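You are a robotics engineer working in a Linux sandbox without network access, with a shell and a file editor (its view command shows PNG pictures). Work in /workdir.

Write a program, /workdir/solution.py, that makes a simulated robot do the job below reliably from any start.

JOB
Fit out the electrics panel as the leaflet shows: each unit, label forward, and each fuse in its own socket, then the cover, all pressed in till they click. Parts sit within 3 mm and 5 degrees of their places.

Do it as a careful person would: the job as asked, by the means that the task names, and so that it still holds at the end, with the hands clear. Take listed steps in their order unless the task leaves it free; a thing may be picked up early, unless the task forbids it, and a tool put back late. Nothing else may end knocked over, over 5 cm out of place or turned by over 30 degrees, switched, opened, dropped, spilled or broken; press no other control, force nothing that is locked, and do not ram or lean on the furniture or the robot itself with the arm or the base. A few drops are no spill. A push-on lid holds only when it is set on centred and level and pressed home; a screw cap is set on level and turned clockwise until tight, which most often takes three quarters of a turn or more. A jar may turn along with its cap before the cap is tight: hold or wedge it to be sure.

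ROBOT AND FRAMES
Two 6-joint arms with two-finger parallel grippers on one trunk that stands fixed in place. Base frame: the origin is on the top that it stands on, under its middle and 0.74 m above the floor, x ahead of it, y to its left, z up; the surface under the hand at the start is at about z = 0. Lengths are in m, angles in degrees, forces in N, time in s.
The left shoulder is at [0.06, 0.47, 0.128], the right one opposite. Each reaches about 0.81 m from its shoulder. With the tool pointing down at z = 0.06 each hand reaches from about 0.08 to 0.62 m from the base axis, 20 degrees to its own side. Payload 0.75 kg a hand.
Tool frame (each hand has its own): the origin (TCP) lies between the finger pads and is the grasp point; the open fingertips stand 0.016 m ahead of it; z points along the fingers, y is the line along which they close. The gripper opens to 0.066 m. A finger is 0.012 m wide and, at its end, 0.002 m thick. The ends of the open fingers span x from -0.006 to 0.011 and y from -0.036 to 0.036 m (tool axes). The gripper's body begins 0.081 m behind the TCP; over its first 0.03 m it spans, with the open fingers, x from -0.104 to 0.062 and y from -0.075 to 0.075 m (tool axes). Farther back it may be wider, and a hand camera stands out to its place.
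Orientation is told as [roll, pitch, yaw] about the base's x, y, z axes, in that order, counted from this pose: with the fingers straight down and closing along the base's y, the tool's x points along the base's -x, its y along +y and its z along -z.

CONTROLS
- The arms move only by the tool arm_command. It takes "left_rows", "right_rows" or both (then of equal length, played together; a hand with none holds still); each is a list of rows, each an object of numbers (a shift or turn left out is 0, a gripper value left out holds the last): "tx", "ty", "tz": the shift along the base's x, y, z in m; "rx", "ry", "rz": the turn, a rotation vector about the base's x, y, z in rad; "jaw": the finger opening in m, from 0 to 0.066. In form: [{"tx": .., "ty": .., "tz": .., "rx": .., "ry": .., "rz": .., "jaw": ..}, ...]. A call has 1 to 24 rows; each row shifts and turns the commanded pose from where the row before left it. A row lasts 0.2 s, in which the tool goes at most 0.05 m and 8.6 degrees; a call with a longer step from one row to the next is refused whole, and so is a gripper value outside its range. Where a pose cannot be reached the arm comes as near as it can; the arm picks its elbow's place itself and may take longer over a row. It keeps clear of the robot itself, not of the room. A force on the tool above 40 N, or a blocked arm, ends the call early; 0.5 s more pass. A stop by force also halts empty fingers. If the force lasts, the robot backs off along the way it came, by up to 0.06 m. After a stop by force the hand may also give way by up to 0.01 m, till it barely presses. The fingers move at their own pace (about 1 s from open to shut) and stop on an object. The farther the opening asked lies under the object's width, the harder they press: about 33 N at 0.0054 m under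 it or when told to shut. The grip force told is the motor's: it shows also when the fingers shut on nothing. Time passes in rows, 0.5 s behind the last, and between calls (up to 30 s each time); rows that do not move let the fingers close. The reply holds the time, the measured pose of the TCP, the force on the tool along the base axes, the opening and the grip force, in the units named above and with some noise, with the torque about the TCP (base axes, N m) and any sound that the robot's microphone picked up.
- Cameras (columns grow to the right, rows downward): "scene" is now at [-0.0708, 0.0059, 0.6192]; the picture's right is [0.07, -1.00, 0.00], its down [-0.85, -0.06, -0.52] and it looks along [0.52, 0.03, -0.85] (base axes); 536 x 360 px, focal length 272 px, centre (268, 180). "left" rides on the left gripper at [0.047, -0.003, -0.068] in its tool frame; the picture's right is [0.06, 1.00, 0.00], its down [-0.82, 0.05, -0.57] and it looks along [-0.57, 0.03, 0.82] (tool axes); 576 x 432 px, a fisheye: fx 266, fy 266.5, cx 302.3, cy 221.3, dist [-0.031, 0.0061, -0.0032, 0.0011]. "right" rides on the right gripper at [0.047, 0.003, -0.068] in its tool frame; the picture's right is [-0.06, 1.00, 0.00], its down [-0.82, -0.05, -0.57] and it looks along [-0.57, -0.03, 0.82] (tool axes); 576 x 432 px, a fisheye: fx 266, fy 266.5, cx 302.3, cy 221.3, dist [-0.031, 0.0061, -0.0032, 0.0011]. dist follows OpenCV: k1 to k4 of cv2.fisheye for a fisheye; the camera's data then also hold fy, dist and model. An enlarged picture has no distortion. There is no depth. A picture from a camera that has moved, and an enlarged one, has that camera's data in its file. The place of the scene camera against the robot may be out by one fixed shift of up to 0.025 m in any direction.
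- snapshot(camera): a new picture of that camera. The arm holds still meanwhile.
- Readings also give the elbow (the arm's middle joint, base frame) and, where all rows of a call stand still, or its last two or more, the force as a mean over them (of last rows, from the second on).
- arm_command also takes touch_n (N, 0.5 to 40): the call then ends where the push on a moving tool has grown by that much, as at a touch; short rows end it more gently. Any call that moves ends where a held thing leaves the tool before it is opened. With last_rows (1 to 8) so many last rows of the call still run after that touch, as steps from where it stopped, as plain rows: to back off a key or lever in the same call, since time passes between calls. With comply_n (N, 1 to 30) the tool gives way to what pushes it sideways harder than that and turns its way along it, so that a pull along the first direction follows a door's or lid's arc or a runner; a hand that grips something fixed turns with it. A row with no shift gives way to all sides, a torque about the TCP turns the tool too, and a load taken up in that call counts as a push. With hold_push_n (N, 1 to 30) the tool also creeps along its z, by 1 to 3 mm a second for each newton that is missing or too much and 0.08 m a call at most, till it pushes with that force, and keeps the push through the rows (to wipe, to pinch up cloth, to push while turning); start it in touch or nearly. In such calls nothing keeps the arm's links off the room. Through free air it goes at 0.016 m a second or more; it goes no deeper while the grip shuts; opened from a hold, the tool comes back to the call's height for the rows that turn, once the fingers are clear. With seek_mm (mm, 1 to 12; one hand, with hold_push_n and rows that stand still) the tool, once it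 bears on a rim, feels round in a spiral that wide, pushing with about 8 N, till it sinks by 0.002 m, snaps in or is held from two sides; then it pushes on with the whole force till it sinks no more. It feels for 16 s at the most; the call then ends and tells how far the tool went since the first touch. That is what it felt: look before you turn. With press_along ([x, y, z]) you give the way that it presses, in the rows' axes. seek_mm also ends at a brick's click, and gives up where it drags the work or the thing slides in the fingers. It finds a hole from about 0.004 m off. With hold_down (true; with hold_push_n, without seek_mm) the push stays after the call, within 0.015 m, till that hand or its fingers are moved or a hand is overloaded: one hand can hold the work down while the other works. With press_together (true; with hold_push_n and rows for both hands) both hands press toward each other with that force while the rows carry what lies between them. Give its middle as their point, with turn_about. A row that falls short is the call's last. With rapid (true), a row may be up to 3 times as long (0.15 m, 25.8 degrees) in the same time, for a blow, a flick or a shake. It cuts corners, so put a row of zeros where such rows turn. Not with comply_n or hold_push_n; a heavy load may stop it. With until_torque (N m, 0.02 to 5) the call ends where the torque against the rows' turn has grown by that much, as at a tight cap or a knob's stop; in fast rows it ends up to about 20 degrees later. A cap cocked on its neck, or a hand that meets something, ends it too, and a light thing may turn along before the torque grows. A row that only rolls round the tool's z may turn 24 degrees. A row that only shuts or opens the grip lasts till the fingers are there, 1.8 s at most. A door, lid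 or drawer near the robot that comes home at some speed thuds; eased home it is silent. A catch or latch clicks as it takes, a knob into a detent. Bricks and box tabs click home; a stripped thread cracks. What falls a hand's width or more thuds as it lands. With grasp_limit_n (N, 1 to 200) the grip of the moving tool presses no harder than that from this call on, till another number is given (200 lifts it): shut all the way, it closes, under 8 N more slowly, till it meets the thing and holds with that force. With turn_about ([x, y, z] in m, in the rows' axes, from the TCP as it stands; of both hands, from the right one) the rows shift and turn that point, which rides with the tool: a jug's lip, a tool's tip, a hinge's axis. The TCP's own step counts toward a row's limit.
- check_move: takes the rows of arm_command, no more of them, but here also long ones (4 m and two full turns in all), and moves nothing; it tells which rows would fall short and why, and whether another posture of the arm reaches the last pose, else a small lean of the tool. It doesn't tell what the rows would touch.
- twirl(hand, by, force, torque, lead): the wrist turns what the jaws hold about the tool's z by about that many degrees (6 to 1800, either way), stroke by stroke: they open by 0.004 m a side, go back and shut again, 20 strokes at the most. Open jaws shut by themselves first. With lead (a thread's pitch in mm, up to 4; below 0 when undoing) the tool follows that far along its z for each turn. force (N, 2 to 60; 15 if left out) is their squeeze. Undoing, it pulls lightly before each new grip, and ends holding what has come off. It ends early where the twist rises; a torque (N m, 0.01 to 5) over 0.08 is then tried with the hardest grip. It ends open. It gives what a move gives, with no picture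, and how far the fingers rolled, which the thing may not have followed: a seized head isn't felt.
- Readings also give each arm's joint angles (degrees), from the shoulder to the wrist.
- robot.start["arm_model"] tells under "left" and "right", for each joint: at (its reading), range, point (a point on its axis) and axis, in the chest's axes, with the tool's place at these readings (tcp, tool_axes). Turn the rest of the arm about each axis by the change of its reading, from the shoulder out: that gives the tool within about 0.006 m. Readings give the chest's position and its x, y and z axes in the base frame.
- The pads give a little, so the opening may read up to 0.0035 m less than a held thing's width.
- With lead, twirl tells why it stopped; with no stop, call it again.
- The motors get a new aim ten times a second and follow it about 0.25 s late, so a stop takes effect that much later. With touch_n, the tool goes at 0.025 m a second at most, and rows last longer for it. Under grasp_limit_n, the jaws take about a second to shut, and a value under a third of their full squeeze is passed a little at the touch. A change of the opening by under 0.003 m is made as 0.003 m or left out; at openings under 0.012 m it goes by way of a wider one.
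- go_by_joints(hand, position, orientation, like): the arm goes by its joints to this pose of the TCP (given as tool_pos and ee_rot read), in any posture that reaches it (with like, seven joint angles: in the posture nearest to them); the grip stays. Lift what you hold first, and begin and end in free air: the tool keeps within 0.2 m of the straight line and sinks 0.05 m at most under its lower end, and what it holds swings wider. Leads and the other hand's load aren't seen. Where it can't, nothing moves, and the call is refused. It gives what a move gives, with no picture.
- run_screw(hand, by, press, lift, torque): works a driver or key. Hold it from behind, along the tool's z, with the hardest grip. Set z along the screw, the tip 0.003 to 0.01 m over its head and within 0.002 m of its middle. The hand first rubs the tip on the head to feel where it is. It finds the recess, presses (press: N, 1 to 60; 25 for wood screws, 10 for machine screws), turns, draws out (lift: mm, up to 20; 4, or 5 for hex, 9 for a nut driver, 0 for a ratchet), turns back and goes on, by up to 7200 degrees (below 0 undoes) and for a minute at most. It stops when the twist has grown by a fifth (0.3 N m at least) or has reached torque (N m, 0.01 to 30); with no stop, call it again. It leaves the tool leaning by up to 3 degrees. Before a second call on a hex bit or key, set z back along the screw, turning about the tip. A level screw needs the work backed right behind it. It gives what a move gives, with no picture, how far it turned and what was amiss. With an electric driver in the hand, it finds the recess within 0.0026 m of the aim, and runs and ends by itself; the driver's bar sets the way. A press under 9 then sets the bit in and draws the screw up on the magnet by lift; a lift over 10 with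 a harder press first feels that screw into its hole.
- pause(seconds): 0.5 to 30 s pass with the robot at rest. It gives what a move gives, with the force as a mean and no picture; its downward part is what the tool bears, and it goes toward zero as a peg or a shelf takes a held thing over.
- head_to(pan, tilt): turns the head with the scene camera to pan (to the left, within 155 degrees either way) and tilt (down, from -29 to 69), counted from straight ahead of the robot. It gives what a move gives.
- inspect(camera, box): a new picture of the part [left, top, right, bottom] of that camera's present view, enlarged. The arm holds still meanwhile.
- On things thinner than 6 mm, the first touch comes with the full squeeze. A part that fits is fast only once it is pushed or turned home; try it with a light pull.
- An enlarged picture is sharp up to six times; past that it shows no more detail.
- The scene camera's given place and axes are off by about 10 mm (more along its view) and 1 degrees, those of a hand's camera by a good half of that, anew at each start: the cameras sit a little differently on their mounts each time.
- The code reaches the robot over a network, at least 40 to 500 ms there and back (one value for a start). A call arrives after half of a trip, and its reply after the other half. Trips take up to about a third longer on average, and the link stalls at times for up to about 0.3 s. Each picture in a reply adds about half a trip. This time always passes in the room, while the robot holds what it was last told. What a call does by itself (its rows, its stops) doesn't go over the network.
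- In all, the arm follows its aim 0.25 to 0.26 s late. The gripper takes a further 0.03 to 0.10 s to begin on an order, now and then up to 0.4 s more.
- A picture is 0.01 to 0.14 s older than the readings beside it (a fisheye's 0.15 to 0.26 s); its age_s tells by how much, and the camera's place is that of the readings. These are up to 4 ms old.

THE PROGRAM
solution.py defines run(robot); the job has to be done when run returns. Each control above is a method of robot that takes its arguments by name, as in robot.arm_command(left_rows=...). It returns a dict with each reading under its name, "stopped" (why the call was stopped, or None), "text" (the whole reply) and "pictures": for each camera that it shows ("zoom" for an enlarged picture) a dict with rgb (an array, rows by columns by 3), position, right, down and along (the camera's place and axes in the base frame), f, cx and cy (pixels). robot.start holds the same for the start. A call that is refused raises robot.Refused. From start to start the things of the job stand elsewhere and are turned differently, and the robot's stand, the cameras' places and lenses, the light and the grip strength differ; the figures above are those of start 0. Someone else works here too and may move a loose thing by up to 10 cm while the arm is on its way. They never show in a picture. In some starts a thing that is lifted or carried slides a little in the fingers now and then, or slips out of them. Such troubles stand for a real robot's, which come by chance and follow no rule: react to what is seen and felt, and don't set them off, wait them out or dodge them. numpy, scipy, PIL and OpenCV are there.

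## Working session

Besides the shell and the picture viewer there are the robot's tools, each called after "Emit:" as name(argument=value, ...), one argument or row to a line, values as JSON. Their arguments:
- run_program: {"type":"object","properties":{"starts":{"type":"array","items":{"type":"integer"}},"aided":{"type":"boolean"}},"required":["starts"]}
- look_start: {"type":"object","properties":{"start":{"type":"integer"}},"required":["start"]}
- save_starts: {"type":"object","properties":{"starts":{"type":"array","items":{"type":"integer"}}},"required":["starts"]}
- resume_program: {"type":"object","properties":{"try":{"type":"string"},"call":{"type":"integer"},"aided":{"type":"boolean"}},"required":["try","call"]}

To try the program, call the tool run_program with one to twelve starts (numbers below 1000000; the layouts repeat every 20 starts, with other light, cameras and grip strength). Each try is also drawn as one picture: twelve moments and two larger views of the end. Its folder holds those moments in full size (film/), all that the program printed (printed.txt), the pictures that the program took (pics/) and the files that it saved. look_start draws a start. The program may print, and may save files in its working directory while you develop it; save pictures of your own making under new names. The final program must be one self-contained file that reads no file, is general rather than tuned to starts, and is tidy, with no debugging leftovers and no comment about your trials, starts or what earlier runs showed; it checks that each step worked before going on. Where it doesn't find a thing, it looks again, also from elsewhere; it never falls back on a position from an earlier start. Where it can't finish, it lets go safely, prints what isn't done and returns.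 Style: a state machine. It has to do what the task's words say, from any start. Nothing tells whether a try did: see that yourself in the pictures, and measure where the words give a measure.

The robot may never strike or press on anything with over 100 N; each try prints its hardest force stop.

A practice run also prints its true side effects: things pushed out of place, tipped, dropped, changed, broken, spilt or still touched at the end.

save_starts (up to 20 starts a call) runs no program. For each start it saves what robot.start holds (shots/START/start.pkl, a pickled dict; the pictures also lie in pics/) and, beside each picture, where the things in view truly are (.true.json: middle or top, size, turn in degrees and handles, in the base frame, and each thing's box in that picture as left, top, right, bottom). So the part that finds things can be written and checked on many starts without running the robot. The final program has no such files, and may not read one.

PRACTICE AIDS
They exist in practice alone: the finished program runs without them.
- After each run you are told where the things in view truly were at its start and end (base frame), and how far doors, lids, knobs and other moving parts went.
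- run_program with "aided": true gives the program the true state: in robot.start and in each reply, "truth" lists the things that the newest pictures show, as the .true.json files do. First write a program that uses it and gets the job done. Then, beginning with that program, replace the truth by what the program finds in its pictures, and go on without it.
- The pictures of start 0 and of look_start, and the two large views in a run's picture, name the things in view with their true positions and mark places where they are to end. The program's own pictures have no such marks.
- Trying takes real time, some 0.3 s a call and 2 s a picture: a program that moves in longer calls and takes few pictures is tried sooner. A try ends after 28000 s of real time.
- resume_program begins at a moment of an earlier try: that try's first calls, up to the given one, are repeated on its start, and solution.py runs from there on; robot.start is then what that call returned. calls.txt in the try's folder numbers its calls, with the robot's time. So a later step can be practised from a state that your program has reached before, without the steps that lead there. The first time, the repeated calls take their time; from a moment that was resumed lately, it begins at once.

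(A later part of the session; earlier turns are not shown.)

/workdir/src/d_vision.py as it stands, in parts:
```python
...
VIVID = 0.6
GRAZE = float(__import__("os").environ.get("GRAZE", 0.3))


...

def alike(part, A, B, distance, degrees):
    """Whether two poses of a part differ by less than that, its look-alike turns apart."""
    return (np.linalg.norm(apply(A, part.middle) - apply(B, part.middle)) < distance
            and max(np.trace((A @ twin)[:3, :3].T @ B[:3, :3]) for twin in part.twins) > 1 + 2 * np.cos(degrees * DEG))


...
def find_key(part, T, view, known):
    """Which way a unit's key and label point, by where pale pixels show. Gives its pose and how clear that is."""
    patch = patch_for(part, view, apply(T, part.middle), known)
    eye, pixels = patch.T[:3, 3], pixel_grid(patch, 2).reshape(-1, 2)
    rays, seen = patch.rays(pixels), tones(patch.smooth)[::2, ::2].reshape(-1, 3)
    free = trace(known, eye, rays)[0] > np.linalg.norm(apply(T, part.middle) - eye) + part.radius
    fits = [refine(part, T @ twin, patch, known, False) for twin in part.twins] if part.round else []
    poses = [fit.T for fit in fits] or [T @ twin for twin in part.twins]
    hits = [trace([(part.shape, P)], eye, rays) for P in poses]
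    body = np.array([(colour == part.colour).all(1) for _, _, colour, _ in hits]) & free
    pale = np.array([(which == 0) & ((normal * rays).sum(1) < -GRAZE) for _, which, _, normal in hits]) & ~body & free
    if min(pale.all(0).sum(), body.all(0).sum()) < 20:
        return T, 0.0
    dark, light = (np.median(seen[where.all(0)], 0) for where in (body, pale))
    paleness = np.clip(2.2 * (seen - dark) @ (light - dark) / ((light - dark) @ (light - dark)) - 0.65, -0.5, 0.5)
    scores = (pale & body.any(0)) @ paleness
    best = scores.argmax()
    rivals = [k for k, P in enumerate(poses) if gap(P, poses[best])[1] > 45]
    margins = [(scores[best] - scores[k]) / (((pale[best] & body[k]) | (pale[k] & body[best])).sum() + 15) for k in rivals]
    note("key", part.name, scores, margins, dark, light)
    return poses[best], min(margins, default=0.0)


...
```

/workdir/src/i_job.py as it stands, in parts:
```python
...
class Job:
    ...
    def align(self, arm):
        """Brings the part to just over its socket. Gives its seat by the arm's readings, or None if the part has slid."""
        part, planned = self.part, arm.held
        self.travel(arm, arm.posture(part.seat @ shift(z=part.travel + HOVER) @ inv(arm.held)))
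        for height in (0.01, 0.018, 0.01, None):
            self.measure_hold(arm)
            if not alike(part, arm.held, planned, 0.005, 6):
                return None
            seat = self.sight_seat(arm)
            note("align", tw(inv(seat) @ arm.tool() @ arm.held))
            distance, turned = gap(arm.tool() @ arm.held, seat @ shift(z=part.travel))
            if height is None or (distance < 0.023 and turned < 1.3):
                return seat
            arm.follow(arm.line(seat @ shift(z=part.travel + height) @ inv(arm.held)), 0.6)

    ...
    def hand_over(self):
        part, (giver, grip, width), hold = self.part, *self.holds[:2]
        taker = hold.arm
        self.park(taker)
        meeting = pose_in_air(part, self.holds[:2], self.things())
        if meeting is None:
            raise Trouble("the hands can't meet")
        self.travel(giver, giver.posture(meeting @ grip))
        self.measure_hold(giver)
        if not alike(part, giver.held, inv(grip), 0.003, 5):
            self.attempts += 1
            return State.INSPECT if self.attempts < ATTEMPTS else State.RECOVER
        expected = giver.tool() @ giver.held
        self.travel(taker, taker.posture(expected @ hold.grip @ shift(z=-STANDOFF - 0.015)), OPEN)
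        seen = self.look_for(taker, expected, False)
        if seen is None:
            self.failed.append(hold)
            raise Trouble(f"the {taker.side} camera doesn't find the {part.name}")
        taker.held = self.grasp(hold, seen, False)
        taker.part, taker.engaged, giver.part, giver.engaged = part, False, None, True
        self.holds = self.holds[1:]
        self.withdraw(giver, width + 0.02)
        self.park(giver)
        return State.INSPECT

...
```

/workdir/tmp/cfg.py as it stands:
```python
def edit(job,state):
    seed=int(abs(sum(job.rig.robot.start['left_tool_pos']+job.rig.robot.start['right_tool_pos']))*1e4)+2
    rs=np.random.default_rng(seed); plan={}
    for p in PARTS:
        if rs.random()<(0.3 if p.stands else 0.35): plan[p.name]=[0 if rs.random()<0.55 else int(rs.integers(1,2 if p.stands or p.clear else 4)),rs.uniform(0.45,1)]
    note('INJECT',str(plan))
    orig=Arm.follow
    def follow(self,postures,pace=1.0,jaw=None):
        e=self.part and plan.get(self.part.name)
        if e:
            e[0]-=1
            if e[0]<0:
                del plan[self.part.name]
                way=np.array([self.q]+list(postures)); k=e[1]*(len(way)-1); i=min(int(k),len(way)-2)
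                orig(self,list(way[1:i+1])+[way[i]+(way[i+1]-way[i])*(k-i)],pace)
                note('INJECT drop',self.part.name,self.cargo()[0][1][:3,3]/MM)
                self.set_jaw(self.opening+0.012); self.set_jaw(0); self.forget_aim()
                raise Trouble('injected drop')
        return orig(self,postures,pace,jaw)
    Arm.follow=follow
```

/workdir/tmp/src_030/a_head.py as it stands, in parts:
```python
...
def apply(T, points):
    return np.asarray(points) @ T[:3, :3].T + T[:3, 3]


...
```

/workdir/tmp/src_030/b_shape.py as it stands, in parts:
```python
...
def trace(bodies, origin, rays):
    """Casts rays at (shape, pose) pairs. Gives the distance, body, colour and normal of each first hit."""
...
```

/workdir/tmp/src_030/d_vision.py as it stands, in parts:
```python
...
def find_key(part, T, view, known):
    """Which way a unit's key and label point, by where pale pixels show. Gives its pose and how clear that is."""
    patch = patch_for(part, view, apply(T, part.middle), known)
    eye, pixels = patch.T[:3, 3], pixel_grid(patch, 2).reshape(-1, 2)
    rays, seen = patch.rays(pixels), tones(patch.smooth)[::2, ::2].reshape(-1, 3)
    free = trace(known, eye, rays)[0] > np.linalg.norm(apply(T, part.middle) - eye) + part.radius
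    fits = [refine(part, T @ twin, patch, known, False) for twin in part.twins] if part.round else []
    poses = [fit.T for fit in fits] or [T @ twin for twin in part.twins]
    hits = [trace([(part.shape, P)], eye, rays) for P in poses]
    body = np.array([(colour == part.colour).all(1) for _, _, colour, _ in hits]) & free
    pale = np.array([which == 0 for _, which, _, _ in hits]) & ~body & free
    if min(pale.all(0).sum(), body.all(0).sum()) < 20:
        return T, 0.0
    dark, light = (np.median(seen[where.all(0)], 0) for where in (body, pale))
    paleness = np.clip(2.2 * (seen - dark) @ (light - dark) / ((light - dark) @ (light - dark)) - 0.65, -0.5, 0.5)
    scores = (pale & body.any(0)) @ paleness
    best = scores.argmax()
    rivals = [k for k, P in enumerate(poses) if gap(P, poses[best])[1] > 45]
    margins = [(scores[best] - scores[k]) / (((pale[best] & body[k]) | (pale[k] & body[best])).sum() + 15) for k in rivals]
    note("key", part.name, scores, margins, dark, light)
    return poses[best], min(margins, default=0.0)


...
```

```bash
cd /workdir; cat src/f_robot.py src/g_paths.py
```

```text
# ---------------------------------------------------------------- the arms and cameras

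OPEN = 0.066
# How far (degrees) a command has to lead each joint: for each N m of load, and to overcome its friction.
GIVE = np.array([0.3, 0.22, 0.11, 0.55, 0.4, 0.6])
FRICTION = np.array([0.17, 0.6, 0.2, 0.19, 0.27, 0.21])
FRICTION_BY_LOAD = np.array([0, 0.09, 0.09, 0.1, 0, 0])
MASSES = ((1, (0.02, 0, 0.2), 0.8), (2, (0, 0, 0.1), 0.32), (3, (0, 0, 0.05), 0.41), (4, (0, 0, 0.05), 0.12),
          (5, (-0.012, 0, 0), 0.6))
WIDE_BOX, FINGER_BOX = (122, 0, 482, 360), (152, 20, 452, 320)


class Trouble(Exception):
    """A step did not go as it should."""


class Arm:
    """One arm with its camera. Postures are joint angles as read; poses are true ones, in the world."""

    def __init__(self, rig, side):
        self.rig, self.side, self.chain = rig, side, Chain(side)
        self.lens = rig.robot.start["pictures"][side]
        self.told_mount = inv(read_pose(rig.robot.start, side)) @ View(self.lens).told
        self.mount, self.offsets = self.told_mount, np.zeros(6)
        self.mount_prior = (self.told_mount, weights((3, 3, 7), 0.6))
        self.read(rig.robot.start)
        self.aim, self.aim_known, self.lead = self.chain.tool(self.q), False, 0
        self.part, self.held, self.engaged = None, None, False
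        self.rest = self.chain.solve(hand_pose((0.2, -0.42 * self.chain.sign, 0.24), 20 * self.chain.sign))

    def read(self, reply):
        self.q = self.chain.solve(read_pose(reply, self.side))
        self.opening = reply[self.side + "_gripper_width"]
        self.force = np.array(reply[self.side + "_contact_force"])

    def tool(self, q=None):
        return self.rig.base @ self.chain.tool((self.q if q is None else q) + self.offsets)

    def posture(self, T):
        return self.chain.solve(inv(self.rig.base) @ T) - self.offsets

    def bodies(self, q=None, opening=None):
        """The fingers, the palm and the links."""
        q = self.q if q is None else q
        frames, T = self.chain.frames(q + self.offsets), self.tool(q)
        return ([(fingers(self.opening if opening is None else opening), T), (PALM, T)]
                + [(shape, self.rig.base @ frames[k]) for k, shape in LINKS.items()])

    def cargo(self, q=None):
        return [(self.part.shape, self.tool(q) @ self.held)] if self.part else []

    def leads(self, q):
        """How far the motors' aims must lead a posture to bear the arm's weight, and to overcome friction."""
        frames, load = self.chain.frames(q), np.zeros(6)
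        for link, centre, mass in MASSES:
            for j in range(link + 1):
                lever = apply(frames[link], centre) - frames[j][:3, 3]
                load[j] += 9.81 * mass * self.chain.signs[j] * (frames[j][:2, JOINT_AXES[j]] @ (-lever[1], lever[0]))
        return -DEG * GIVE * load, DEG * (FRICTION + FRICTION_BY_LOAD * np.abs(load))

    def command_for(self, q, heading):
        """The pose to command so that the soft joints, moving in these directions, come to this posture."""
        weight, friction = self.leads(q)
        return self.chain.tool(q + weight + heading * friction)

    def send(self, aims, jaw=None, **options):
        """Commands these poses one after the other."""
        rows = []
        for aim in aims:
            step = np.r_[aim[:3, 3] - self.aim[:3, 3], rotvec(aim[:3, :3] @ self.aim[:3, :3].T)]
            count = int(max(np.linalg.norm(step[:3]) / 0.048, np.linalg.norm(step[3:]) / 0.145)) + 1
            rows += [dict(zip(("tx", "ty", "tz", "rx", "ry", "rz"), (step / count).tolist())) for _ in range(count)]
            self.aim = aim
        if jaw is not None:
            rows[0]["jaw"] = float(np.clip(jaw, 0, OPEN))
        for k in range(0, len(rows), 24):
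            stopped = self.rig.call("arm_command", **{self.side + "_rows": rows[k:k + 24]}, **options)["stopped"]
            if stopped:
                self.forget_aim()
                raise Trouble(f"the {self.side} arm was stopped: {stopped}")

    def follow(self, postures, pace=1.0, jaw=None):
        """Goes through postures, straight in joint space, and leaves the motors slack at the last."""
        aims, start = [], self.q
        for goal in postures:
            probe = self.chain.tool(np.linspace(start, goal, 7))
            speed = np.max([gap(a, b) for a, b in zip(probe, probe[1:])], 0) * 6 / (0.036, 7.5)
            heading = np.clip((goal - start) / (0.08 * DEG), -1, 1)
            aims += [self.command_for(q, heading) for q in np.linspace(start, goal, int(speed.max() / pace) + 2)[1:]]
            start = goal
        self.send(aims + [aims[-1]] * 3 + [self.command_for(start, 0)], jaw)
        miss = (self.q - start) * (0.4 if self.aim_known else 1.0)
        self.aim, self.aim_known, self.lead = self.command_for(start + miss, 0), True, 0

    def line(self, T, stride=0.03):
        """Postures on the straight way to a pose."""
        start = self.tool()
        distance, turned = gap(start, T)
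        way = untwist(inv(start) @ T)
        return [self.posture(start @ twist(way * k)) for k in np.linspace(0, 1, int(max(distance / stride, turned / 10)) + 2)[1:]]

    def creep(self, point, goal, within=0.0011, stride=0.007):
        """Brings a point of the tool straight to a goal, unless it is held back. Gives what is left of the way."""
        start = apply(self.tool(), point)
        count, way = int(np.linalg.norm(goal - start) / stride) + 1, unit(goal - start)
        change = self.posture(shift(*(goal - start) / count) @ self.tool()) - self.q
        lead = 0.8 * np.sign(change) * (np.abs(change) > 0.04 * DEG)
        first, self.lead = self.chain.solve(self.aim) + (lead - self.lead) * self.leads(self.q)[1], lead
        self.send([self.chain.tool(first + k * change) for k in (0.5, 1)])
        for k in range(1, count + 7):
            miss = start + (goal - start) * min(k / count, 1) - apply(self.tool(), point)
            strain = (self.aim - self.command_for(self.q, lead))[:3, 3]
            note("   creep", k - count, miss / MM, strain / MM)
            miss -= way * min(miss @ way, 0) * (k >= count)
            if (k >= count and np.abs(miss).max() < within) or np.linalg.norm(strain) > 0.01:
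                break
            self.send([shift(*((goal - start) / count * (k < count) + 0.75 * miss) @ self.rig.base[:3, :3]) @ self.aim])
        return np.linalg.norm(goal - apply(self.tool(), point) if k < count else miss)

    def push(self, point):
        """Pushes a point of the tool straight down, harder and harder, till something clicks."""
        self.relax()
        start, level, down = self.tool(), self.q, -self.rig.base[2, :3]
        for _ in range(14):
            note("   push", (self.tool() - start)[:3, 3] / MM, self.force, gap(self.tool(), start)[1])
            if self.rig.clicked or self.force[2] > 31:
                break
            lever = self.chain.tool(self.q)[:3, :3] @ point
            harder = 3.2 * DEG * GIVE * (np.r_[down, np.cross(lever, down)] @ self.chain.jacobian(self.q))
            deeper = self.posture(shift(z=(self.tool() - start)[2, 3]) @ start)
            self.send([self.chain.tool(self.chain.solve(self.aim) + deeper - level + harder)])
            level = deeper
        self.relax()

    def seek(self):
        """Feels round for a hole below what the hand holds, and presses it in."""
        rows = self.side + "_rows"
        reply = self.rig.call("arm_command", **{rows: [{}] * 2}, hold_push_n=22, seek_mm=4, press_along=[0, 0, -1])
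        note("   sought", self.force, [l[:200] for l in reply["text"].split("\n") if "went" in l])
        if not reply["stopped"]:
            # A stop at a touch takes off the push that a fruitless search leaves behind.
            self.rig.call("arm_command", **{rows: [{"tz": -0.002}] * 8}, touch_n=2)
            note("   touched", self.force)
        self.forget_aim()

    def wipe(self, way):
        """Moves the tool by a level way while it bears lightly on what lies below."""
        step = way @ self.rig.base[:3, :3]
        self.send([shift(*step * k) @ self.aim for k in np.linspace(0, 1, 12)], hold_push_n=3, press_along=[0, 0, -1])
        self.forget_aim()

    def forget_aim(self):
        self.aim, self.aim_known, self.lead = self.command_for(self.q, 0), False, 0

    def relax(self):
        """Gently takes all push off the motors."""
        way = untwist(inv(self.aim) @ self.command_for(self.q, 0))
        self.send([self.aim @ twist(way * k) for k in (0.3, 0.6, 0.85, 1)])
        self.lead = 0

    def set_jaw(self, opening):
        """Opens or shuts the fingers and waits till they are there."""
        self.send([self.aim] * 3, opening)
        for _ in range(4):
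            before = self.opening
            if abs(before - opening) < 0.001:
                break
            self.send([self.aim])
            if abs(self.opening - before) < 0.0003:
                break

    def enlarge(self, box_px):
        view = View(self.rig.call("inspect", camera=self.side, box=[float(b) for b in box_px])["pictures"]["zoom"])
        view.T, view.arm, view.q = self.tool() @ self.mount, self, self.q
        return view

    def look_at(self, point, radius):
        """An enlarged picture of what lies within a radius round a point."""
        c = apply(inv(self.tool() @ self.mount), point)
        off_axis = np.arctan2(np.hypot(*c[:2]), c[2])
        bent = off_axis * (1 + np.polyval(np.r_[self.lens["dist"][::-1], 0], off_axis ** 2))
        centre = np.array([self.lens["cx"], self.lens["cy"]]) + self.lens["f"] * bent * unit(c[:2])
        size = np.array(self.lens["rgb"].shape[1::-1])
        half = np.clip(self.lens["f"] * np.arctan(radius / np.linalg.norm(c)), 48, 180)
        centre = np.clip(centre, half, size - half)
        return self.enlarge(np.r_[centre - half, centre + half])


class Rig:
    """The robot, with what has been learnt of where its arms and cameras truly are."""

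    def __init__(self, robot):
        self.robot, self.base, self.clicked = robot, np.eye(4), False
        self.arms = [Arm(self, "left"), Arm(self, "right")]
        self.sightings, self.base_prior, self.scene, self.scene_pose = [], None, None, None

    def call(self, name, **arguments):
        reply = getattr(self.robot, name)(**arguments)
        note_reply(name, arguments, reply)
        if "left_tool_pos" in reply:
            for sound in re.findall(r"\b(snap|click|pop)", " ".join(re.findall(r"heard:.*", reply["text"]))):
                self.clicked = sound != "pop"
            for arm in self.arms:
                arm.read(reply)
        return reply

    def other(self, arm):
        return self.arms[1 - self.arms.index(arm)]

    def bodies(self):
        return [body for arm in self.arms for body in arm.bodies()]

    def scene_view(self, points):
        """An enlarged picture from the scene camera that holds these points."""
        self.scene.T = self.scene_pose
        pixels = self.scene.project(np.asarray(points)) + 0.5
        half = np.clip(((pixels.max(0) - pixels.min(0)) / self.scene.size).max(), 1 / 6, 1) * self.scene.size / 2
        centre = np.clip((pixels.max(0) + pixels.min(0)) / 2, half, self.scene.size - half)
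        view = View(self.call("inspect", camera="scene", box=np.r_[centre - half, centre + half].tolist())["pictures"]["zoom"])
        view.T = self.scene_pose
        return view

    def find_station(self, tilt):
        """Places the scene camera, and with it the base, against the station. True if that is sure."""
        self.call("head_to", pan=0, tilt=tilt)
        height, width = self.robot.start["pictures"]["scene"]["rgb"].shape[:2]
        view = self.scene = View(self.call("inspect", camera="scene", box=[0, 0, width, height])["pictures"]["zoom"])
        candidates, fits = [], []
        for x, yaw in itertools.product((0.22, 0.28, 0.34, 0.4), range(-15, 16, 3)):
            view.T = inv(shift(x) @ turn(EZ, yaw)) @ view.told
            outline = Outline(view, STATION, HERE, (), 3)
            candidates += [(score, inv(swing(view, outline.pixels.mean(0), offset)) @ view.T)
                           for score, offset in best_shifts(slide(view, outline, 40, 2), 2, 1)]
        for _, view.T in sorted(candidates, key=lambda c: -c[0])[:6]:
            fits.append(place_camera([view], (), weights(30, 5), (8, 5, 3, 2)))
        self.scene_pose = max(fits, key=lambda fit: fit.score).T
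        fit = place_camera([self.scene_view(area(-0.15, 0.15, -0.31, 0.31))], (), weights(20, 3), (8, 4, 2))
        self.scene_pose = view.T = fit.T
        B = fit.T @ inv(view.told)
        middle = on_table(view.told[:3, 3], inv(B)[:3, 3])
        self.base = self.base_prior = spin(2, np.arctan2(B[1, 0] - B[0, 1], B[0, 0] + B[1, 1])) @ shift(*-middle)
        note("station", fit.score, tw(inv(self.base)))
        return fit.score > 0.55

    def measure_mount(self, arm):
        """Finds how a hand's camera sits on its mount from the look of the fingers at two openings."""
        backdrop = [(Shape([box(-2000, 2000, -2000, 2000, 300, 310, GREY, 0)]), HERE)]
        shots = []
        for opening in (0.03, OPEN):
            arm.set_jaw(opening)
            view = arm.enlarge(FINGER_BOX)
            view.T = arm.told_mount
            shots.append((view, fingers(arm.opening)))
        A = adjoint(inv(arm.told_mount))
        vague = A.T @ weights((4, 4, 9), 0.6) @ A
        candidates = []
        for depth in np.arange(-18, 19, 6) * MM:
            start = shift(*depth * view.T[:3, 2])
            outline = Outline(view, shots[1][1], start, backdrop, 4)
            for _, offset in best_shifts(slide(view, outline, 44, 2), 2, 3):
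                rays = view.rays([outline.pixels.mean(0), outline.pixels.mean(0) + offset])
                wide = fit_pose([view], shots[1][1], shift(*(rays[1] - rays[0]) * 0.085) @ start, backdrop, (HERE, vague), (14, 8, 4, 2))
                narrow = fit_pose([shots[0][0]], shots[0][1], wide.T, backdrop, (wide.T, vague + wide.info), (4, 2))
                candidates.append((wide.score + narrow.score, narrow.T, vague + wide.info + narrow.info))
        score, T, info = max(candidates, key=lambda c: c[0])
        note("fingers", arm.side, score, tw(T))
        arm.mount = inv(T) @ arm.told_mount
        A = adjoint(arm.mount)
        arm.mount_prior = (arm.mount, A.T @ np.linalg.inv(np.linalg.inv(info) + np.linalg.inv(weights(0.15, 0.08))) @ A)

    def sight(self, view, others):
        """Places a hand's view against the station and, if that is sure, calibrates the arms anew with it."""
        fit = locate(view, others)
        note("sight", view.arm.side, fit.score, fit.count, tw(inv(view.T) @ fit.T))
        if fit.score < 0.52 or fit.count < 100:
            return False
        info = np.linalg.inv(np.linalg.inv(fit.info + weights(100, 50)) + np.linalg.inv(weights(0.3, 0.08)))
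        self.sightings.append((view.arm, view.q, fit.T, np.linalg.cholesky(info).T))
        self.calibrate()
        return True

    def calibrate(self):
        """Finds the joint offsets, camera mounts and place of the base that agree best with all sightings."""
        scale = np.array([MM] * 3 + [DEG] * 3)

        def adopt(x):
            self.base = self.base_prior @ twist(x[24:] * scale)
            for arm, y in zip(self.arms, x[:24].reshape(2, 12)):
                arm.offsets, arm.mount = y[:6] * DEG, arm.mount_prior[0] @ twist(y[6:] * scale)

        def errors(x):
            adopt(x)
            rows = [root @ untwist(inv(T) @ arm.tool(q) @ arm.mount) for arm, q, T, root in self.sightings]
            rows = [row / (1 + row @ row / 30) ** 0.25 for row in rows]
            for arm, y in zip(self.arms, x[:24].reshape(2, 12)):
                rows += [y[:6] / (1, 1, 1, 3, 3, 3), np.linalg.cholesky(arm.mount_prior[1]).T @ (y[6:] * scale)]
            return np.concatenate(rows + [x[24:] / (20, 20, 0.5, 0.05, 0.05, 1.5)])

        start = np.concatenate([np.r_[arm.offsets / DEG, untwist(inv(arm.mount_prior[0]) @ arm.mount) / scale] for arm in self.arms]
                               + [untwist(inv(self.base_prior) @ self.base) / scale])
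        adopt(least_squares(errors, start, ftol=1e-4, max_nfev=12).x)


# ---------------------------------------------------------------- moving through the room

def room_for(bodies, obstacles, enough):
    """The gap between some bodies and the obstacles, but no more than enough."""
    for body in bodies:
        enough = clearance(body, obstacles, enough)
        if enough < 0:
            break
    return enough


def find_route(arm, goal, obstacles, margin):
    """Postures that lead an arm to a goal with a margin to the obstacles, or None."""
    def room_at(q, enough):
        return room_for(arm.bodies(q) + arm.cargo(q), obstacles, enough)

    ends = [(arm.tool(q), room_at(q, margin)) for q in (arm.q, goal)]
    nodes = [arm.q, goal]

    @functools.cache
    def passable(i, j):
        probe = arm.tool(np.linspace(nodes[i], nodes[j], 7))
        count = int(6 * np.max([np.array(gap(a, b)) / (0.018, 7) for a, b in zip(probe, probe[1:])])) + 1
        for k in sorted(range(1, count + 1), key=lambda k: k * 0.618 % 1):
            q = nodes[i] + (nodes[j] - nodes[i]) * k / count
            needed = min([margin] + [room - 0.001 + 0.1 * gap(arm.tool(q), T)[0] for T, room in ends])
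            if room_at(q, max(needed, 0)) < needed:
                return False
        return True

    def length(way):
        return sum(np.linalg.norm((nodes[a] - nodes[b]) * (3, 3, 2, 1, 1, 0.5)) for a, b in zip(way, way[1:]))

    if passable(0, 1):
        return [goal]
    random = np.random.default_rng(0)
    home = apply(arm.rig.base, (0.2, -0.25 * arm.chain.sign, 0.24))
    spots = [shift(z=dz) @ T for T, _ in ends for dz in (0.04, 0.1)]
    spots += [shift(*0.06 * unit(home - T[:3, 3])) @ T @ shift(z=-dz) for T, _ in ends for dz in (0, 0.05)]
    spots += [pose(arm.tool(arm.q + (goal - arm.q) * part)[:3, :3], home + random.normal(0, 0.06, 3))
              for part in np.linspace(0, 1, 11)]
    for T in spots:
        q = np.clip(arm.posture(T), JOINT_LOW, JOINT_HIGH)
        if room_at(q, margin) >= margin:
            nodes.append(q)
    ways = [(0, *via, 1) for count in (1, 2, 3) for via in itertools.permutations(range(2, len(nodes)), count)]
    for way in sorted(ways, key=lambda way: length(way) + 0.3 * len(way)):
        if all(passable(a, b) for a, b in zip(way, way[1:])):
            return [nodes[k] for k in way[1:] for _ in range(2)][:-1]
    return None
```

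```bash
cd /workdir; cat src/h_holds.py src/e_kinematics.py src/b_shape.py
```

```text
# ---------------------------------------------------------------- choosing how to hold a part

CONTACT = np.array([3.5, 0, 12]) * MM
STANDOFF, HOVER = 0.055, 0.03
Hold = collections.namedtuple("Hold", "arm grip width")


def wide_enough(width):
    """The opening with which the fingers go round a part."""
    return min(width + 0.014, OPEN)


def just_free(width):
    """The opening with which the fingers pass a part where there is little room."""
    return np.clip(width + 0.007, 0.013, OPEN)


def gripping(opening, width):
    """Whether an opening is that of fingers shut on a part of this width."""
    return max(width - 0.005, 0.0008) < opening < width + 0.003


@functools.cache
def grips_of(part):
    """All grips on a part: the tool's poses in its frame, the widths between the fingers and how poor each is."""
    half = np.r_[part.half_size, np.ptp(part.heights) / 2]
    centre, folds = EZ * part.heights.mean(), len(part.twins)
    slack = np.where(half > 0.003, half - np.minimum(0.0065, 0.75 * half), 0) * (1, not part.round, 1)
    steps = [np.linspace(-s, s, 2 * int(np.ceil(s / 0.011)) + 1) for s in slack]
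    axes = [k for k in range(3 if part.clear else 2 if folds == 2 else 1) if half[k] < 0.03]
    grips = []
    for twin, k, sign, a in itertools.product(part.twins[:folds // 2], axes, (1, -1), np.arange(24) * 15 * DEG):
        i, j = (k + 1) % 3, (k + 2) % 3
        across, u, v = np.eye(3)[[k, i, j]]
        along = np.cos(a) * u + np.sin(a) * v
        R = np.c_[np.cross(sign * across, along), sign * across, along]
        for du, dv in itertools.product(steps[i], steps[j]):
            G = twin @ pose(R, centre + du * u + dv * v - R @ CONTACT)
            depth = CONTACT[2] - apply(inv(G), part.shape.corners)[:, 2].min()
            ahead = (du * u + dv * v) @ along
            poor = (du ** 2 + dv ** 2) / 0.02 ** 2 + max(ahead, 0) / 0.02 + 1.5 * (k == 2 or min(half[i], half[j]) < 0.003)
            if depth < 0.06:
                grips.append((G, 2 * half[k], poor))
    if part.keyed:
        # As a last resort, a unit that lies can be taken between its top and the end of its plug.
        for sign, a in itertools.product((1, -1), np.arange(24) * 15 * DEG):
            along = np.array([np.cos(a), np.sin(a), 0])
            R = np.c_[np.cross(sign * EZ, along), sign * EZ, along]
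            grips.append((pose(R, EZ * part.heights[1] / 2 - R @ CONTACT), part.heights[1], 5.0))
    if part.stands:
        # A fuse that lies flat is taken by its ends, with the fingertips just clear of the ground.
        for sign, face, a, z in itertools.product((1, -1), (EY, -EY), np.arange(-3, 4) * 15 * DEG, (0.0085, 0.013, 0.016)):
            along, depth = np.cos(a) * face + np.sin(a) * EZ, 0.004 * np.cos(a) + 0.005 * abs(np.sin(a)) - 0.0005
            R = np.c_[np.cross(sign * EX, along), sign * EX, along]
            grips.append((pose(R, z * EZ - depth * face - R @ CONTACT), 2 * half[0], 1.5 + abs(a)))
    return [np.array(column) for column in zip(*grips)]


def hand_balls(grips, widths):
    """Balls that stand in for the hand at each of these grips: their centres and radii."""
    finger = [(2, side * 0.7 * r, z, r, side) for side in (1, -1) for z, r in ((13, 5), (4, 7), (-9, 11), (-28, 17), (-56, 25))]
    palm = [(0, 45, -97, 35, 0), (0, -45, -97, 35, 0), (0, 0, -125, 48, 0), (43, 0, -76, 30, 0), (-86, 0, -117, 40, 0)]
    balls = np.array(finger + palm)
    centres = balls[:, :3] * MM + (widths[:, None] / 2 + 0.003)[..., None] * balls[:, 4:] * EY
    return centres @ grips[:, :3, :3].transpose(0, 2, 1) + grips[:, None, :3, 3], balls[:, 3] * MM


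def handover_costs(grips, widths, sides, givers, takers):
    """For each giver and taker among the holds, how awkward it is to have both hands on the part."""
    (a, radii), (b, _) = (hand_balls(grips[some], widths[some]) for some in (givers, takers))
    room = np.full((len(givers), len(takers)), np.inf)
    for i, j in itertools.product(range(len(radii)), repeat=2):
        room = np.minimum(room, cdist(a[:, i], b[:, j]) - radii[i] - radii[j])
    apart = np.arccos(np.clip(grips[givers, :3, 2] @ grips[takers, :3, 2].T, -1, 1)) / DEG
    costs = 2 + (np.maximum(0.007 - room, 0) / 0.005) ** 2 + ((apart - 100) / 50) ** 2
    return np.where((room > -0.002) & (sides[givers, None] != sides[takers]), costs, np.inf)


def finger_cost(giver, taker):
    """The cost of how near a taker's fingers come to a giver's while they close on the part."""
    room = min(clearance((fingers(opening), taker.grip), [(fingers(giver.width), giver.grip)], 0.0045)
               for opening in (taker.width, wide_enough(taker.width)))
    return ((0.0045 - room) / 0.0015) ** 2 if room > 0.0005 else np.inf


def reach_costs(arm, poses, comfort):
    """How near an arm comes to the ends of its range on the way through these tool poses."""
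    least = np.min([leeway(arm.posture(T)) for T in poses], 0)
    return np.where(least > 1, (1.5 * np.maximum(1 - least / comfort, 0)) ** 2, np.inf)


def lean_costs(T, usual, most):
    lean = np.arccos(np.clip(-T[:, 2, 2], -1, 1)) / DEG
    return np.where(lean < most, (lean / usual) ** 2, np.inf)


def crowding(arm, T, openings, obstacles):
    """The cost of how near a hand comes to the obstacles at a pose and on its way there."""
    way = [T, T @ shift(z=-0.025)]
    room = room_for([(fingers(opening), P) for opening in openings for P in way], obstacles, 0.006)
    if room > 0.001:
        room = room_for([body for P in way for body in arm.bodies(arm.posture(P))[1:]], obstacles, room + 0.008) - 0.008
    return ((0.006 - room) / 0.0035) ** 2 if room > 0.001 else np.inf


def top_of(part, T):
    """The point on a resting part that lies straight over the middle of its body."""
    above = apply(T, EZ * part.heights.mean()) + EZ
    return above - EZ * trace([(part.shape, T)], above, -EZ[None])[0]


def ways_out(part, T, obstacles):
    """Level shifts of a resting part. First come those that take it with little hindrance to where there is room."""
    ways = spin(2, np.arange(12) * 30 * DEG)[:, :3, 0]
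    foot = np.r_[apply(T, part.middle)[:2], apply(T, part.shape.corners)[:, 2].min() + 0.004]
    around = np.vstack([foot + ways * (part.radius + margin) for margin in (0.005, 0.02, 0.04)])

    def hindrance(way):
        blocked = -min(clearance((part.shape, shift(*way * k + 0.002 * EZ) @ T), obstacles, 0) for k in np.linspace(0.15, 1, 6))
        crowded = np.min([shape.distance(apply(inv(P), around + way)) for shape, P in obstacles], 0) < 0
        return blocked / 0.005 + crowded.mean() + 2 * abs(foot[0] + way[0] + 0.05)

    return sorted([*0.035 * ways, *0.07 * ways], key=hindrance)


@functools.cache
def air():
    """Poses of all turns at some places in the free air in front of the panel."""
    places = itertools.product((-0.15, -0.11), (-0.07, 0, 0.07), (0.13, 0.18, 0.24))
    return np.array([pose(R, place) for place in places for R in Rotation.random(1500, 0).as_matrix()])


def pose_in_air(part, holds, obstacles, costs=0.0):
    """A pose of a part in free air that suits all these holds at once, or None."""
    poses = air() @ shift(*-part.middle)
    costs = costs + poses[:, 2, 3] / 0.15
    for arm, grip, _ in holds:
        T = poses @ grip
        costs = costs + reach_costs(arm, [T, T @ shift(z=-STANDOFF)][:len(holds)], 25) + np.abs(arm.posture(T) - arm.q).mean(1)
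        costs[T[:, 2, 3] - 0.13 * T[:, 2, 2] < 0.1] = np.inf
    for k in np.argsort(costs)[:min(50, np.isfinite(costs).sum())]:
        arms = [arm.bodies(arm.posture(poses[k] @ grip), wide_enough(width)) for arm, grip, width in holds]
        if all(room_for(bodies, obstacles, 0.025) >= 0.025 for bodies in arms) and (
                len(arms) == 1 or all(room_for(a[1:], b, 0.008) >= 0.008 for a, b in (arms, arms[::-1]))):
            return poses[k]
    return None


def plan_holds(rig, part, place, present, obstacles, failed):
    """The best series of holds that takes a part to its seat, from a place or from a present hold, with its cost."""
    grips, widths, poor = (np.concatenate([column, column]) for column in grips_of(part))
    sides = np.repeat([0, 1], len(grips) // 2)
    for arm, grip, _ in failed:
        same = (sides == rig.arms.index(arm)) & ((grips[:, :3, :3] * grip[:3, :3]).sum((1, 2)) > 2.7)
        poor = poor + 1.5 * same
    if present:
        grips, widths, poor = np.r_[grips, [present.grip]], np.r_[widths, present.width], np.r_[poor, 0]
        sides = np.r_[sides, rig.arms.index(present.arm)]
    first, last = np.full((2, len(grips)), np.inf)
    for side, arm in enumerate(rig.arms):
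        mine = sides == side
        T = part.seat @ grips[mine]
        last[mine] = lean_costs(T, 25, 50) + reach_costs(arm, [T, shift(z=part.travel + HOVER) @ T], 15)
        if not present:
            T = place @ grips[mine]
            first[mine] = lean_costs(T, 40, 65) + reach_costs(arm, [T, T @ shift(z=-STANDOFF), shift(z=0.04) @ T], 10)
    if present:
        first[-1] = 0
    starts, ends = (np.argsort(cost + poor)[:min(600, np.isfinite(cost).sum())] for cost in (first, last))
    middles = np.argsort(poor, kind="stable")[:600]
    if not len(starts) or not len(ends):
        return np.inf, []
    one, to_middle, from_middle = (handover_costs(grips, widths, sides, *pair)
                                   for pair in ((starts, ends), (starts, middles), (middles, ends)))
    tried = set()

    def hold(n):
        return Hold(rig.arms[sides[n]], grips[n], widths[n])

    def similar(nodes, n):
        return (sides[nodes] == sides[n]) & ((grips[nodes, :3, :3] * grips[n, :3, :3]).sum((1, 2)) > 2.99)

    def fresh(*check):
        return check not in tried and not tried.add(check)

    for _ in range(1500):
        begin, end = (first + poor)[starts], (last + poor)[ends]
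        direct, single = first + last + poor, begin[:, None] + one + end
        i, j = np.unravel_index(single.argmin(), single.shape)
        options = [(direct.min(), [direct.argmin()], []), (single[i, j], [starts[i], ends[j]], [(one, starts, ends)])]
        if min(direct.min(), single[i, j]) > 8:
            into, out = begin[:, None] + to_middle, from_middle + end
            double = into.min(0) + poor[middles] + out.min(1)
            m = double.argmin()
            options.append((double[m], [starts[into[:, m].argmin()], middles[m], ends[out[m].argmin()]],
                            [(to_middle, starts, middles), (from_middle, middles, ends)]))
        cost, nodes, links = min(options, key=lambda option: option[0])
        a, z = nodes[0], nodes[-1]
        if not np.isfinite(cost):
            break
        if not present and fresh("pick", a):
            first[a] += min(crowding(hold(a).arm, place @ grips[a], (widths[a], opening(widths[a])), obstacles) + extra
                            for opening, extra in ((wide_enough, 0), (just_free, 1.5))) - 0.3
        elif fresh("fit", z):
            last[z] += min(crowding(hold(z).arm, shift(z=short * part.travel) @ part.seat @ grips[z], [just_free(widths[z])], obstacles)
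                           + 4 * short for short in (0, 0.45)) - 0.3
        else:
            for (costs, givers, takers), m, n in zip(links, nodes, nodes[1:]):
                if fresh("touch", m, n):
                    costs[np.ix_(givers == m, takers == n)] += finger_cost(hold(m), hold(n)) - 0.2
                    break
                if fresh("meet", m, n) and pose_in_air(part, [hold(m), hold(n)], obstacles) is None:
                    costs[np.ix_(similar(givers, m), similar(takers, n))] = np.inf
                    break
            else:
                note("plan", part.name, cost, len(tried), first[a], last[z], poor[nodes], [(hold(n).arm.side, grips[n][:3, 2], grips[n][:3, 1], apply(grips[n], CONTACT) / MM) for n in nodes])
                return cost, [hold(n) for n in nodes]
    return np.inf, []


# ---------------------------------------------------------------- arm kinematics

JOINT_AXES = (2, 1, 1, 2, 1, 2)
JOINT_PLACES = ((0, 0, 0), (0, 0, 0), (0.06, 0, 0.3), (0, 0, 0.2), (0, 0, 0.1), (0, 0, 0.105))
FLANGE_TO_TCP, WRIST_TO_TCP, FOREARM = 0.0947, 0.1997, 0.3
UPPER_ARM, CRANK = np.hypot(0.06, 0.3), np.arctan2(0.06, 0.3)
# The working range keeps off the joint stops, the stretched elbow and the straight wrist.
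JOINT_LOW = np.array([-120, -85, 30, -160, 18, -168]) * DEG
JOINT_HIGH = np.array([120, 66, 168, 160, 121, 168]) * DEG
DOWN = np.diag([-1.0, 1.0, -1.0])


def spin(axis, angles):
    """Poses that turn about the y (1) or z (2) axis by each of the angles."""
    i, j = (2, 0) if axis == 1 else (0, 1)
    T = np.zeros(np.shape(angles) + (4, 4))
    T[..., axis, axis] = T[..., 3, 3] = 1
    T[..., i, i] = T[..., j, j] = np.cos(angles)
    T[..., j, i] = np.sin(angles)
    T[..., i, j] = -T[..., j, i]
    return T


class Chain:
    """The six joints of one arm, in the base frame. Works on single postures and on arrays of them."""

    def __init__(self, side):
        self.sign = -1 if side == "left" else 1
        self.signs = np.array([self.sign, 1, 1, self.sign, 1, self.sign])
        self.shoulder = np.array([0.06, -0.47 * self.sign, 0.128])

    def frames(self, q):
        T, frames = pose(None, self.shoulder), []
        for k in range(6):
            step = spin(JOINT_AXES[k], self.signs[k] * q[..., k])
            step[..., :3, 3] = JOINT_PLACES[k]
            T = T @ step
            frames.append(T)
        return frames

    def tool(self, q):
        return self.frames(q)[-1] @ shift(z=FLANGE_TO_TCP)

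    def jacobian(self, q):
        frames = self.frames(q)
        tcp = apply(frames[-1], (0, 0, FLANGE_TO_TCP))
        axes = np.array([F[:3, a] * s for F, a, s in zip(frames, JOINT_AXES, self.signs)])
        return np.c_[np.cross(axes, tcp - np.array(frames)[:, :3, 3]), axes].T

    def solve(self, T):
        """Joint angles with the elbow up and the wrist bent forward. Out of reach, the elbow is stretched."""
        wrist = T[..., :3, 3] - WRIST_TO_TCP * T[..., :3, 2] - self.shoulder
        heading, out = np.arctan2(wrist[..., 1], wrist[..., 0]), np.hypot(wrist[..., 0], wrist[..., 1])
        bend = np.arccos(np.clip(((wrist ** 2).sum(-1) - UPPER_ARM ** 2 - FOREARM ** 2) / (2 * UPPER_ARM * FOREARM), -1, 1))
        lean = np.arctan2(out, wrist[..., 2]) - np.arctan2(FOREARM * np.sin(bend), UPPER_ARM + FOREARM * np.cos(bend))
        R = spin(1, -lean - bend) @ spin(2, -heading) @ T
        return self.signs * np.stack([heading, lean - CRANK, bend + CRANK, np.arctan2(R[..., 1, 2], R[..., 0, 2]),
                                      np.arccos(np.clip(R[..., 2, 2], -1, 1)), np.arctan2(R[..., 2, 1], -R[..., 2, 0])], -1)


def leeway(q):
    """How far (degrees) a posture lies inside the working range."""
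    return np.minimum(q - JOINT_LOW, JOINT_HIGH - q).min(-1) / DEG


def hand_pose(place, yaw=0.0, lean=(0.0, 0.0)):
    """A tool pose with the fingers down, turned by yaw and then leant about x and y (degrees)."""
    return pose(rot(np.r_[lean, 0] * DEG) @ rot(EZ * yaw * DEG) @ DOWN, place)


def read_pose(reply, side):
    R = Rotation.from_euler("xyz", reply[side + "_ee_rot"], degrees=True).as_matrix() @ DOWN
    return pose(R, reply[side + "_tool_pos"])

# ---------------------------------------------------------------- solid models

class Solid:
    """A convex piece of a model: the hull of its corners (mm), in one colour."""

    def __init__(self, corners, colour, trust=1.0):
        self.corners = np.asarray(corners, float) * MM
        self.colour, self.trust = np.asarray(colour, float), trust
        hull = ConvexHull(self.corners)
        _, first, face = np.unique(np.round(hull.equations, 6) + 0.0, axis=0, return_index=True, return_inverse=True)
        self.planes = hull.equations[first]
        face = face.ravel()
        self.edges = []
        for i, around in enumerate(hull.neighbors):
            for k, j in enumerate(around):
                if i < j and face[i] != face[j]:
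                    a, b = self.corners[np.delete(hull.simplices[i], k)]
                    self.edges.append(np.r_[a, b, self.planes[face[i], :3], self.planes[face[j], :3], trust])


def prism(outline, z0, z1, colour, trust=1.0):
    return Solid([(x, y, z) for x, y in outline for z in (z0, z1)], colour, trust)


def box(x0, x1, y0, y1, z0, z1, colour, trust=1.0):
    return prism(itertools.product((x0, x1), (y0, y1)), z0, z1, colour, trust)


def rounded(x, y, half_x, half_y, radius, steps=4):
    """Outline of a rectangle with round corners, or of a circle."""
    points = []
    for quarter, (sx, sy) in enumerate(((1, 1), (-1, 1), (-1, -1), (1, -1))):
        for a in (quarter + np.linspace(0, 1, steps + 1)) * np.pi / 2:
            points.append((x + sx * (half_x - radius) + radius * np.cos(a),
                           y + sy * (half_y - radius) + radius * np.sin(a)))
    return np.unique(np.round(points, 9), axis=0)


class Shape:
    """A rigid body made of solids. Edges of solids with no trust only hide others."""

    def __init__(self, solids):
        self.solids = solids
        self.planes = np.vstack([s.planes for s in solids]).astype(np.float32)
        counts = [len(s.planes) for s in solids]
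        self.first = np.cumsum([0] + counts[:-1])
        self.owner = np.repeat(np.arange(len(solids)), counts)
        self.colours = np.array([s.colour for s in solids])
        self.corners = np.vstack([s.corners for s in solids])
        self.low, self.high = self.corners.min(0), self.corners.max(0)
        self.edges = np.array([e for s in solids for e in s.edges if s.trust > 0]).reshape(-1, 13)

    def dots(self):
        """Points along all edges, for telling how near another body is."""
        edges = np.array([e for s in self.solids for e in s.edges])
        dots = [np.linspace(e[:3], e[3:6], int(min(np.linalg.norm(e[3:6] - e[:3]) / 0.004, 30)) + 2) for e in edges]
        dots = np.vstack(dots)
        return dots[np.unique(np.round(dots / 0.001), axis=0, return_index=True)[1]]

    def cast(self, origin, rays):
        """For rays from one origin: the distance to the first hit (inf if none) and the plane hit."""
        depth, plane = np.full(len(rays), np.inf), np.zeros(len(rays), int)
        with np.errstate(divide="ignore", invalid="ignore"):
            a, b = (self.low - 1e-5 - origin) / rays, (self.high + 1e-5 - origin) / rays
            near = np.flatnonzero(np.minimum(a, b).max(1) <= np.maximum(a, b).min(1))
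            if len(near) == 0:
                return depth, plane
            height = self.planes[:, :3] @ origin.astype(np.float32) + self.planes[:, 3]
            slope = self.planes[:, :3] @ rays[near].T.astype(np.float32)
            t = -height[:, None] / slope
        entering = np.where(slope < 0, t, -np.inf)
        enter = np.maximum.reduceat(entering, self.first)
        leave = np.minimum.reduceat(np.where(slope > 0, t, np.inf), self.first)
        enter = np.where((enter <= leave) & (enter > 0), enter, np.inf)
        solid, column = enter.argmin(0), np.arange(len(near))
        depth[near] = enter[solid, column]
        plane[near] = np.where(self.owner[:, None] == solid, entering, -np.inf).argmax(0)
        return depth, plane

    def distance(self, points):
        """About how far each point lies outside the body; negative inside."""
        return np.maximum.reduceat(self.planes[:, :3] @ points.T.astype(np.float32) + self.planes[:, 3:], self.first).min(0)


def clearance(body, others, enough):
    """The gap between a (shape, pose) pair and the nearest of the others, but no more than enough."""
    gap_left = enough
    for other in others:
        M = inv(other[1]) @ body[1]
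        a, b = body[0], other[0]
        centre, half = apply(M, (a.low + a.high) / 2), np.abs(M[:3, :3]) @ (a.high - a.low) / 2
        if (np.abs(centre - (b.low + b.high) / 2) > half + (b.high - b.low) / 2 + gap_left).any():
            continue
        for dots, shape in ((apply(M, a.dots), b), (apply(inv(M), b.dots), a)):
            reach = max(gap_left, 0)
            dots = dots[((dots > shape.low - reach) & (dots < shape.high + reach)).all(1)]
            if len(dots):
                gap_left = min(gap_left, float(shape.distance(dots).min()))
    return gap_left


def trace(bodies, origin, rays):
    """Casts rays at (shape, pose) pairs. Gives the distance, body, colour and normal of each first hit."""
    depth, which = np.full(len(rays), np.inf), np.full(len(rays), -1)
    colour, normal = np.zeros((len(rays), 3)), np.zeros((len(rays), 3))
    for k, (shape, T) in enumerate(bodies):
        R = T[:3, :3]
        d, plane = shape.cast((origin - T[:3, 3]) @ R, rays @ R)
        hit = d < depth
        plane = plane[hit]
        depth[hit], which[hit] = d[hit], k
        colour[hit] = shape.colours[shape.owner[plane]]
        normal[hit] = shape.planes[plane, :3] @ R.T
    return depth, which, colour, normal
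```

```bash
cd /workdir/dev; python - <<'E'
from ed import *
edit('d_vision.py',
'''GRAZE = float(__import__("os").environ.get("GRAZE", 0.3))
''','',
'''np.array([(which == 0) & ((normal * rays).sum(1) < -GRAZE) for _, which, _, normal in hits])''',
'''np.array([which == 0 for _, which, _, _ in hits])''',
'''def alike(part, A, B, distance, degrees):
    """Whether two poses of a part differ by less than that, its look-alike turns apart."""
    return (np.linalg.norm(apply(A, part.middle) - apply(B, part.middle)) < distance
            and max(np.trace((A @ twin)[:3, :3].T @ B[:3, :3]) for twin in part.twins) > 1 + 2 * np.cos(degrees * DEG))
''',
'''def alike(part, A, B, distance, degrees, strict=False):
    """Whether two poses of a part differ by less than that. Its look-alike turns count only if strict."""
    twins = part.twins[:1] if strict else part.twins
    return (np.linalg.norm(apply(A, part.middle) - apply(B, part.middle)) < distance
            and max(np.trace((A @ twin)[:3, :3].T @ B[:3, :3]) for twin in twins) > 1 + 2 * np.cos(degrees * DEG))
''')
edit('i_job.py',
'alike(part, arm.held, planned, 0.005, 6)','alike(part, arm.held, planned, 0.005, 6, strict=True)',
'alike(part, giver.held, inv(grip), 0.003, 5)','alike(part, giver.held, inv(grip), 0.003, 5, strict=True)')
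E
cd /workdir; grep -n "GRAZE\|environ" src/*.py; : > tmp/cfg.py; cat dev/devsol.py; cat dev/build.py; cat dev/rep.sh; python dev/build.py tmp/final_try.py; df -h /workdir | tail -1; du -sh runs
```

```text
import sys; sys.path.insert(0,'/workdir/dev')
import core
def run(robot):
    try:
        cfg={}; exec(open('/workdir/tmp/cfg.py').read(),vars(core),cfg)
        if cfg.get('resume'): job,state=core.load_job('/workdir/runs/'+cfg['resume'],robot)
        else: job,state=core.Job(robot),core.State.SET_UP
        if 'edit' in cfg: state=cfg['edit'](job,state) or state
        job.run(state)
    except Exception:
        import traceback; core.note(traceback.format_exc()); print(traceback.format_exc()[-600:])
"""Concatenates src/*.py into the final program, without the lines that only log."""
import ast,glob,re,sys
text=''.join(open(f).read() for f in sorted(glob.glob('/workdir/src/*.py')))
tree=ast.parse(text); drop=set()
for n in ast.walk(tree):
    if isinstance(n,ast.Expr) and isinstance(n.value,ast.Call) and getattr(n.value.func,'id','').startswith('note'):
        drop|=set(range(n.lineno,n.end_lineno+1))
out='\n'.join(l for k,l in enumerate(text.split('\n'),1) if k not in drop)
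out=re.sub(r'\n{4,}','\n\n\n',out)
ast.parse(out); assert not re.search(r'\bnote',out)
names={n.id for n in ast.walk(ast.parse(out)) if isinstance(n,ast.Name) and isinstance(n.ctx,ast.Load)}|{n.attr for n in ast.walk(ast.parse(out)) if isinstance(n,ast.Attribute) and isinstance(n.ctx,ast.Load)}
for n in ast.walk(ast.parse(out)):
    if isinstance(n,(ast.FunctionDef,ast.ClassDef)) and n.name not in names and not n.name.startswith('__'): print('unused def',n.name,end='; ')
    if isinstance(n,ast.Name) and isinstance(n.ctx,ast.Store) and n.id not in names and n.id!='_': print('unused name',n.id,end='; ')
    if isinstance(n,ast.Attribute) and isinstance(n.ctx,ast.Store) and n.attr not in names: print('unused attr',n.attr,end='; ')
    if isinstance(n,ast.alias) and (n.asname or n.name) not in names: print('unused import',n.name,end='; ')
open(sys.argv[1],'w').write(out); print(len(out.split('\n')),'lines')
#!/bin/bash
# short report of runs: troubles, odd texts, presses, searches
for d in runs/$1_start*; do
  echo "## $d: $(tail -1 $d/printed.txt | cut -c1-150) | $(grep '=====' $d/log.txt | tail -1 | cut -c1-70)"
  grep -E "TROUBLE|Traceback|Error|===== (PRESS|SEARCH|PUT_DOWN)|INJECT|heard: (pop|thud)|touched|in\? False" $d/log.txt | cut -c1-${2:-140} | head -${3:-14}
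done
unused def set_up; unused def choose; unused def find; unused def search; unused def pick; unused def drag; unused def inspect; unused def hand_over; unused def press; unused def put_down; unused def recover; unused def finish; 2218 lines
/dev/vda        252G  9.5G   72G  12% /
7.8G	runs
```

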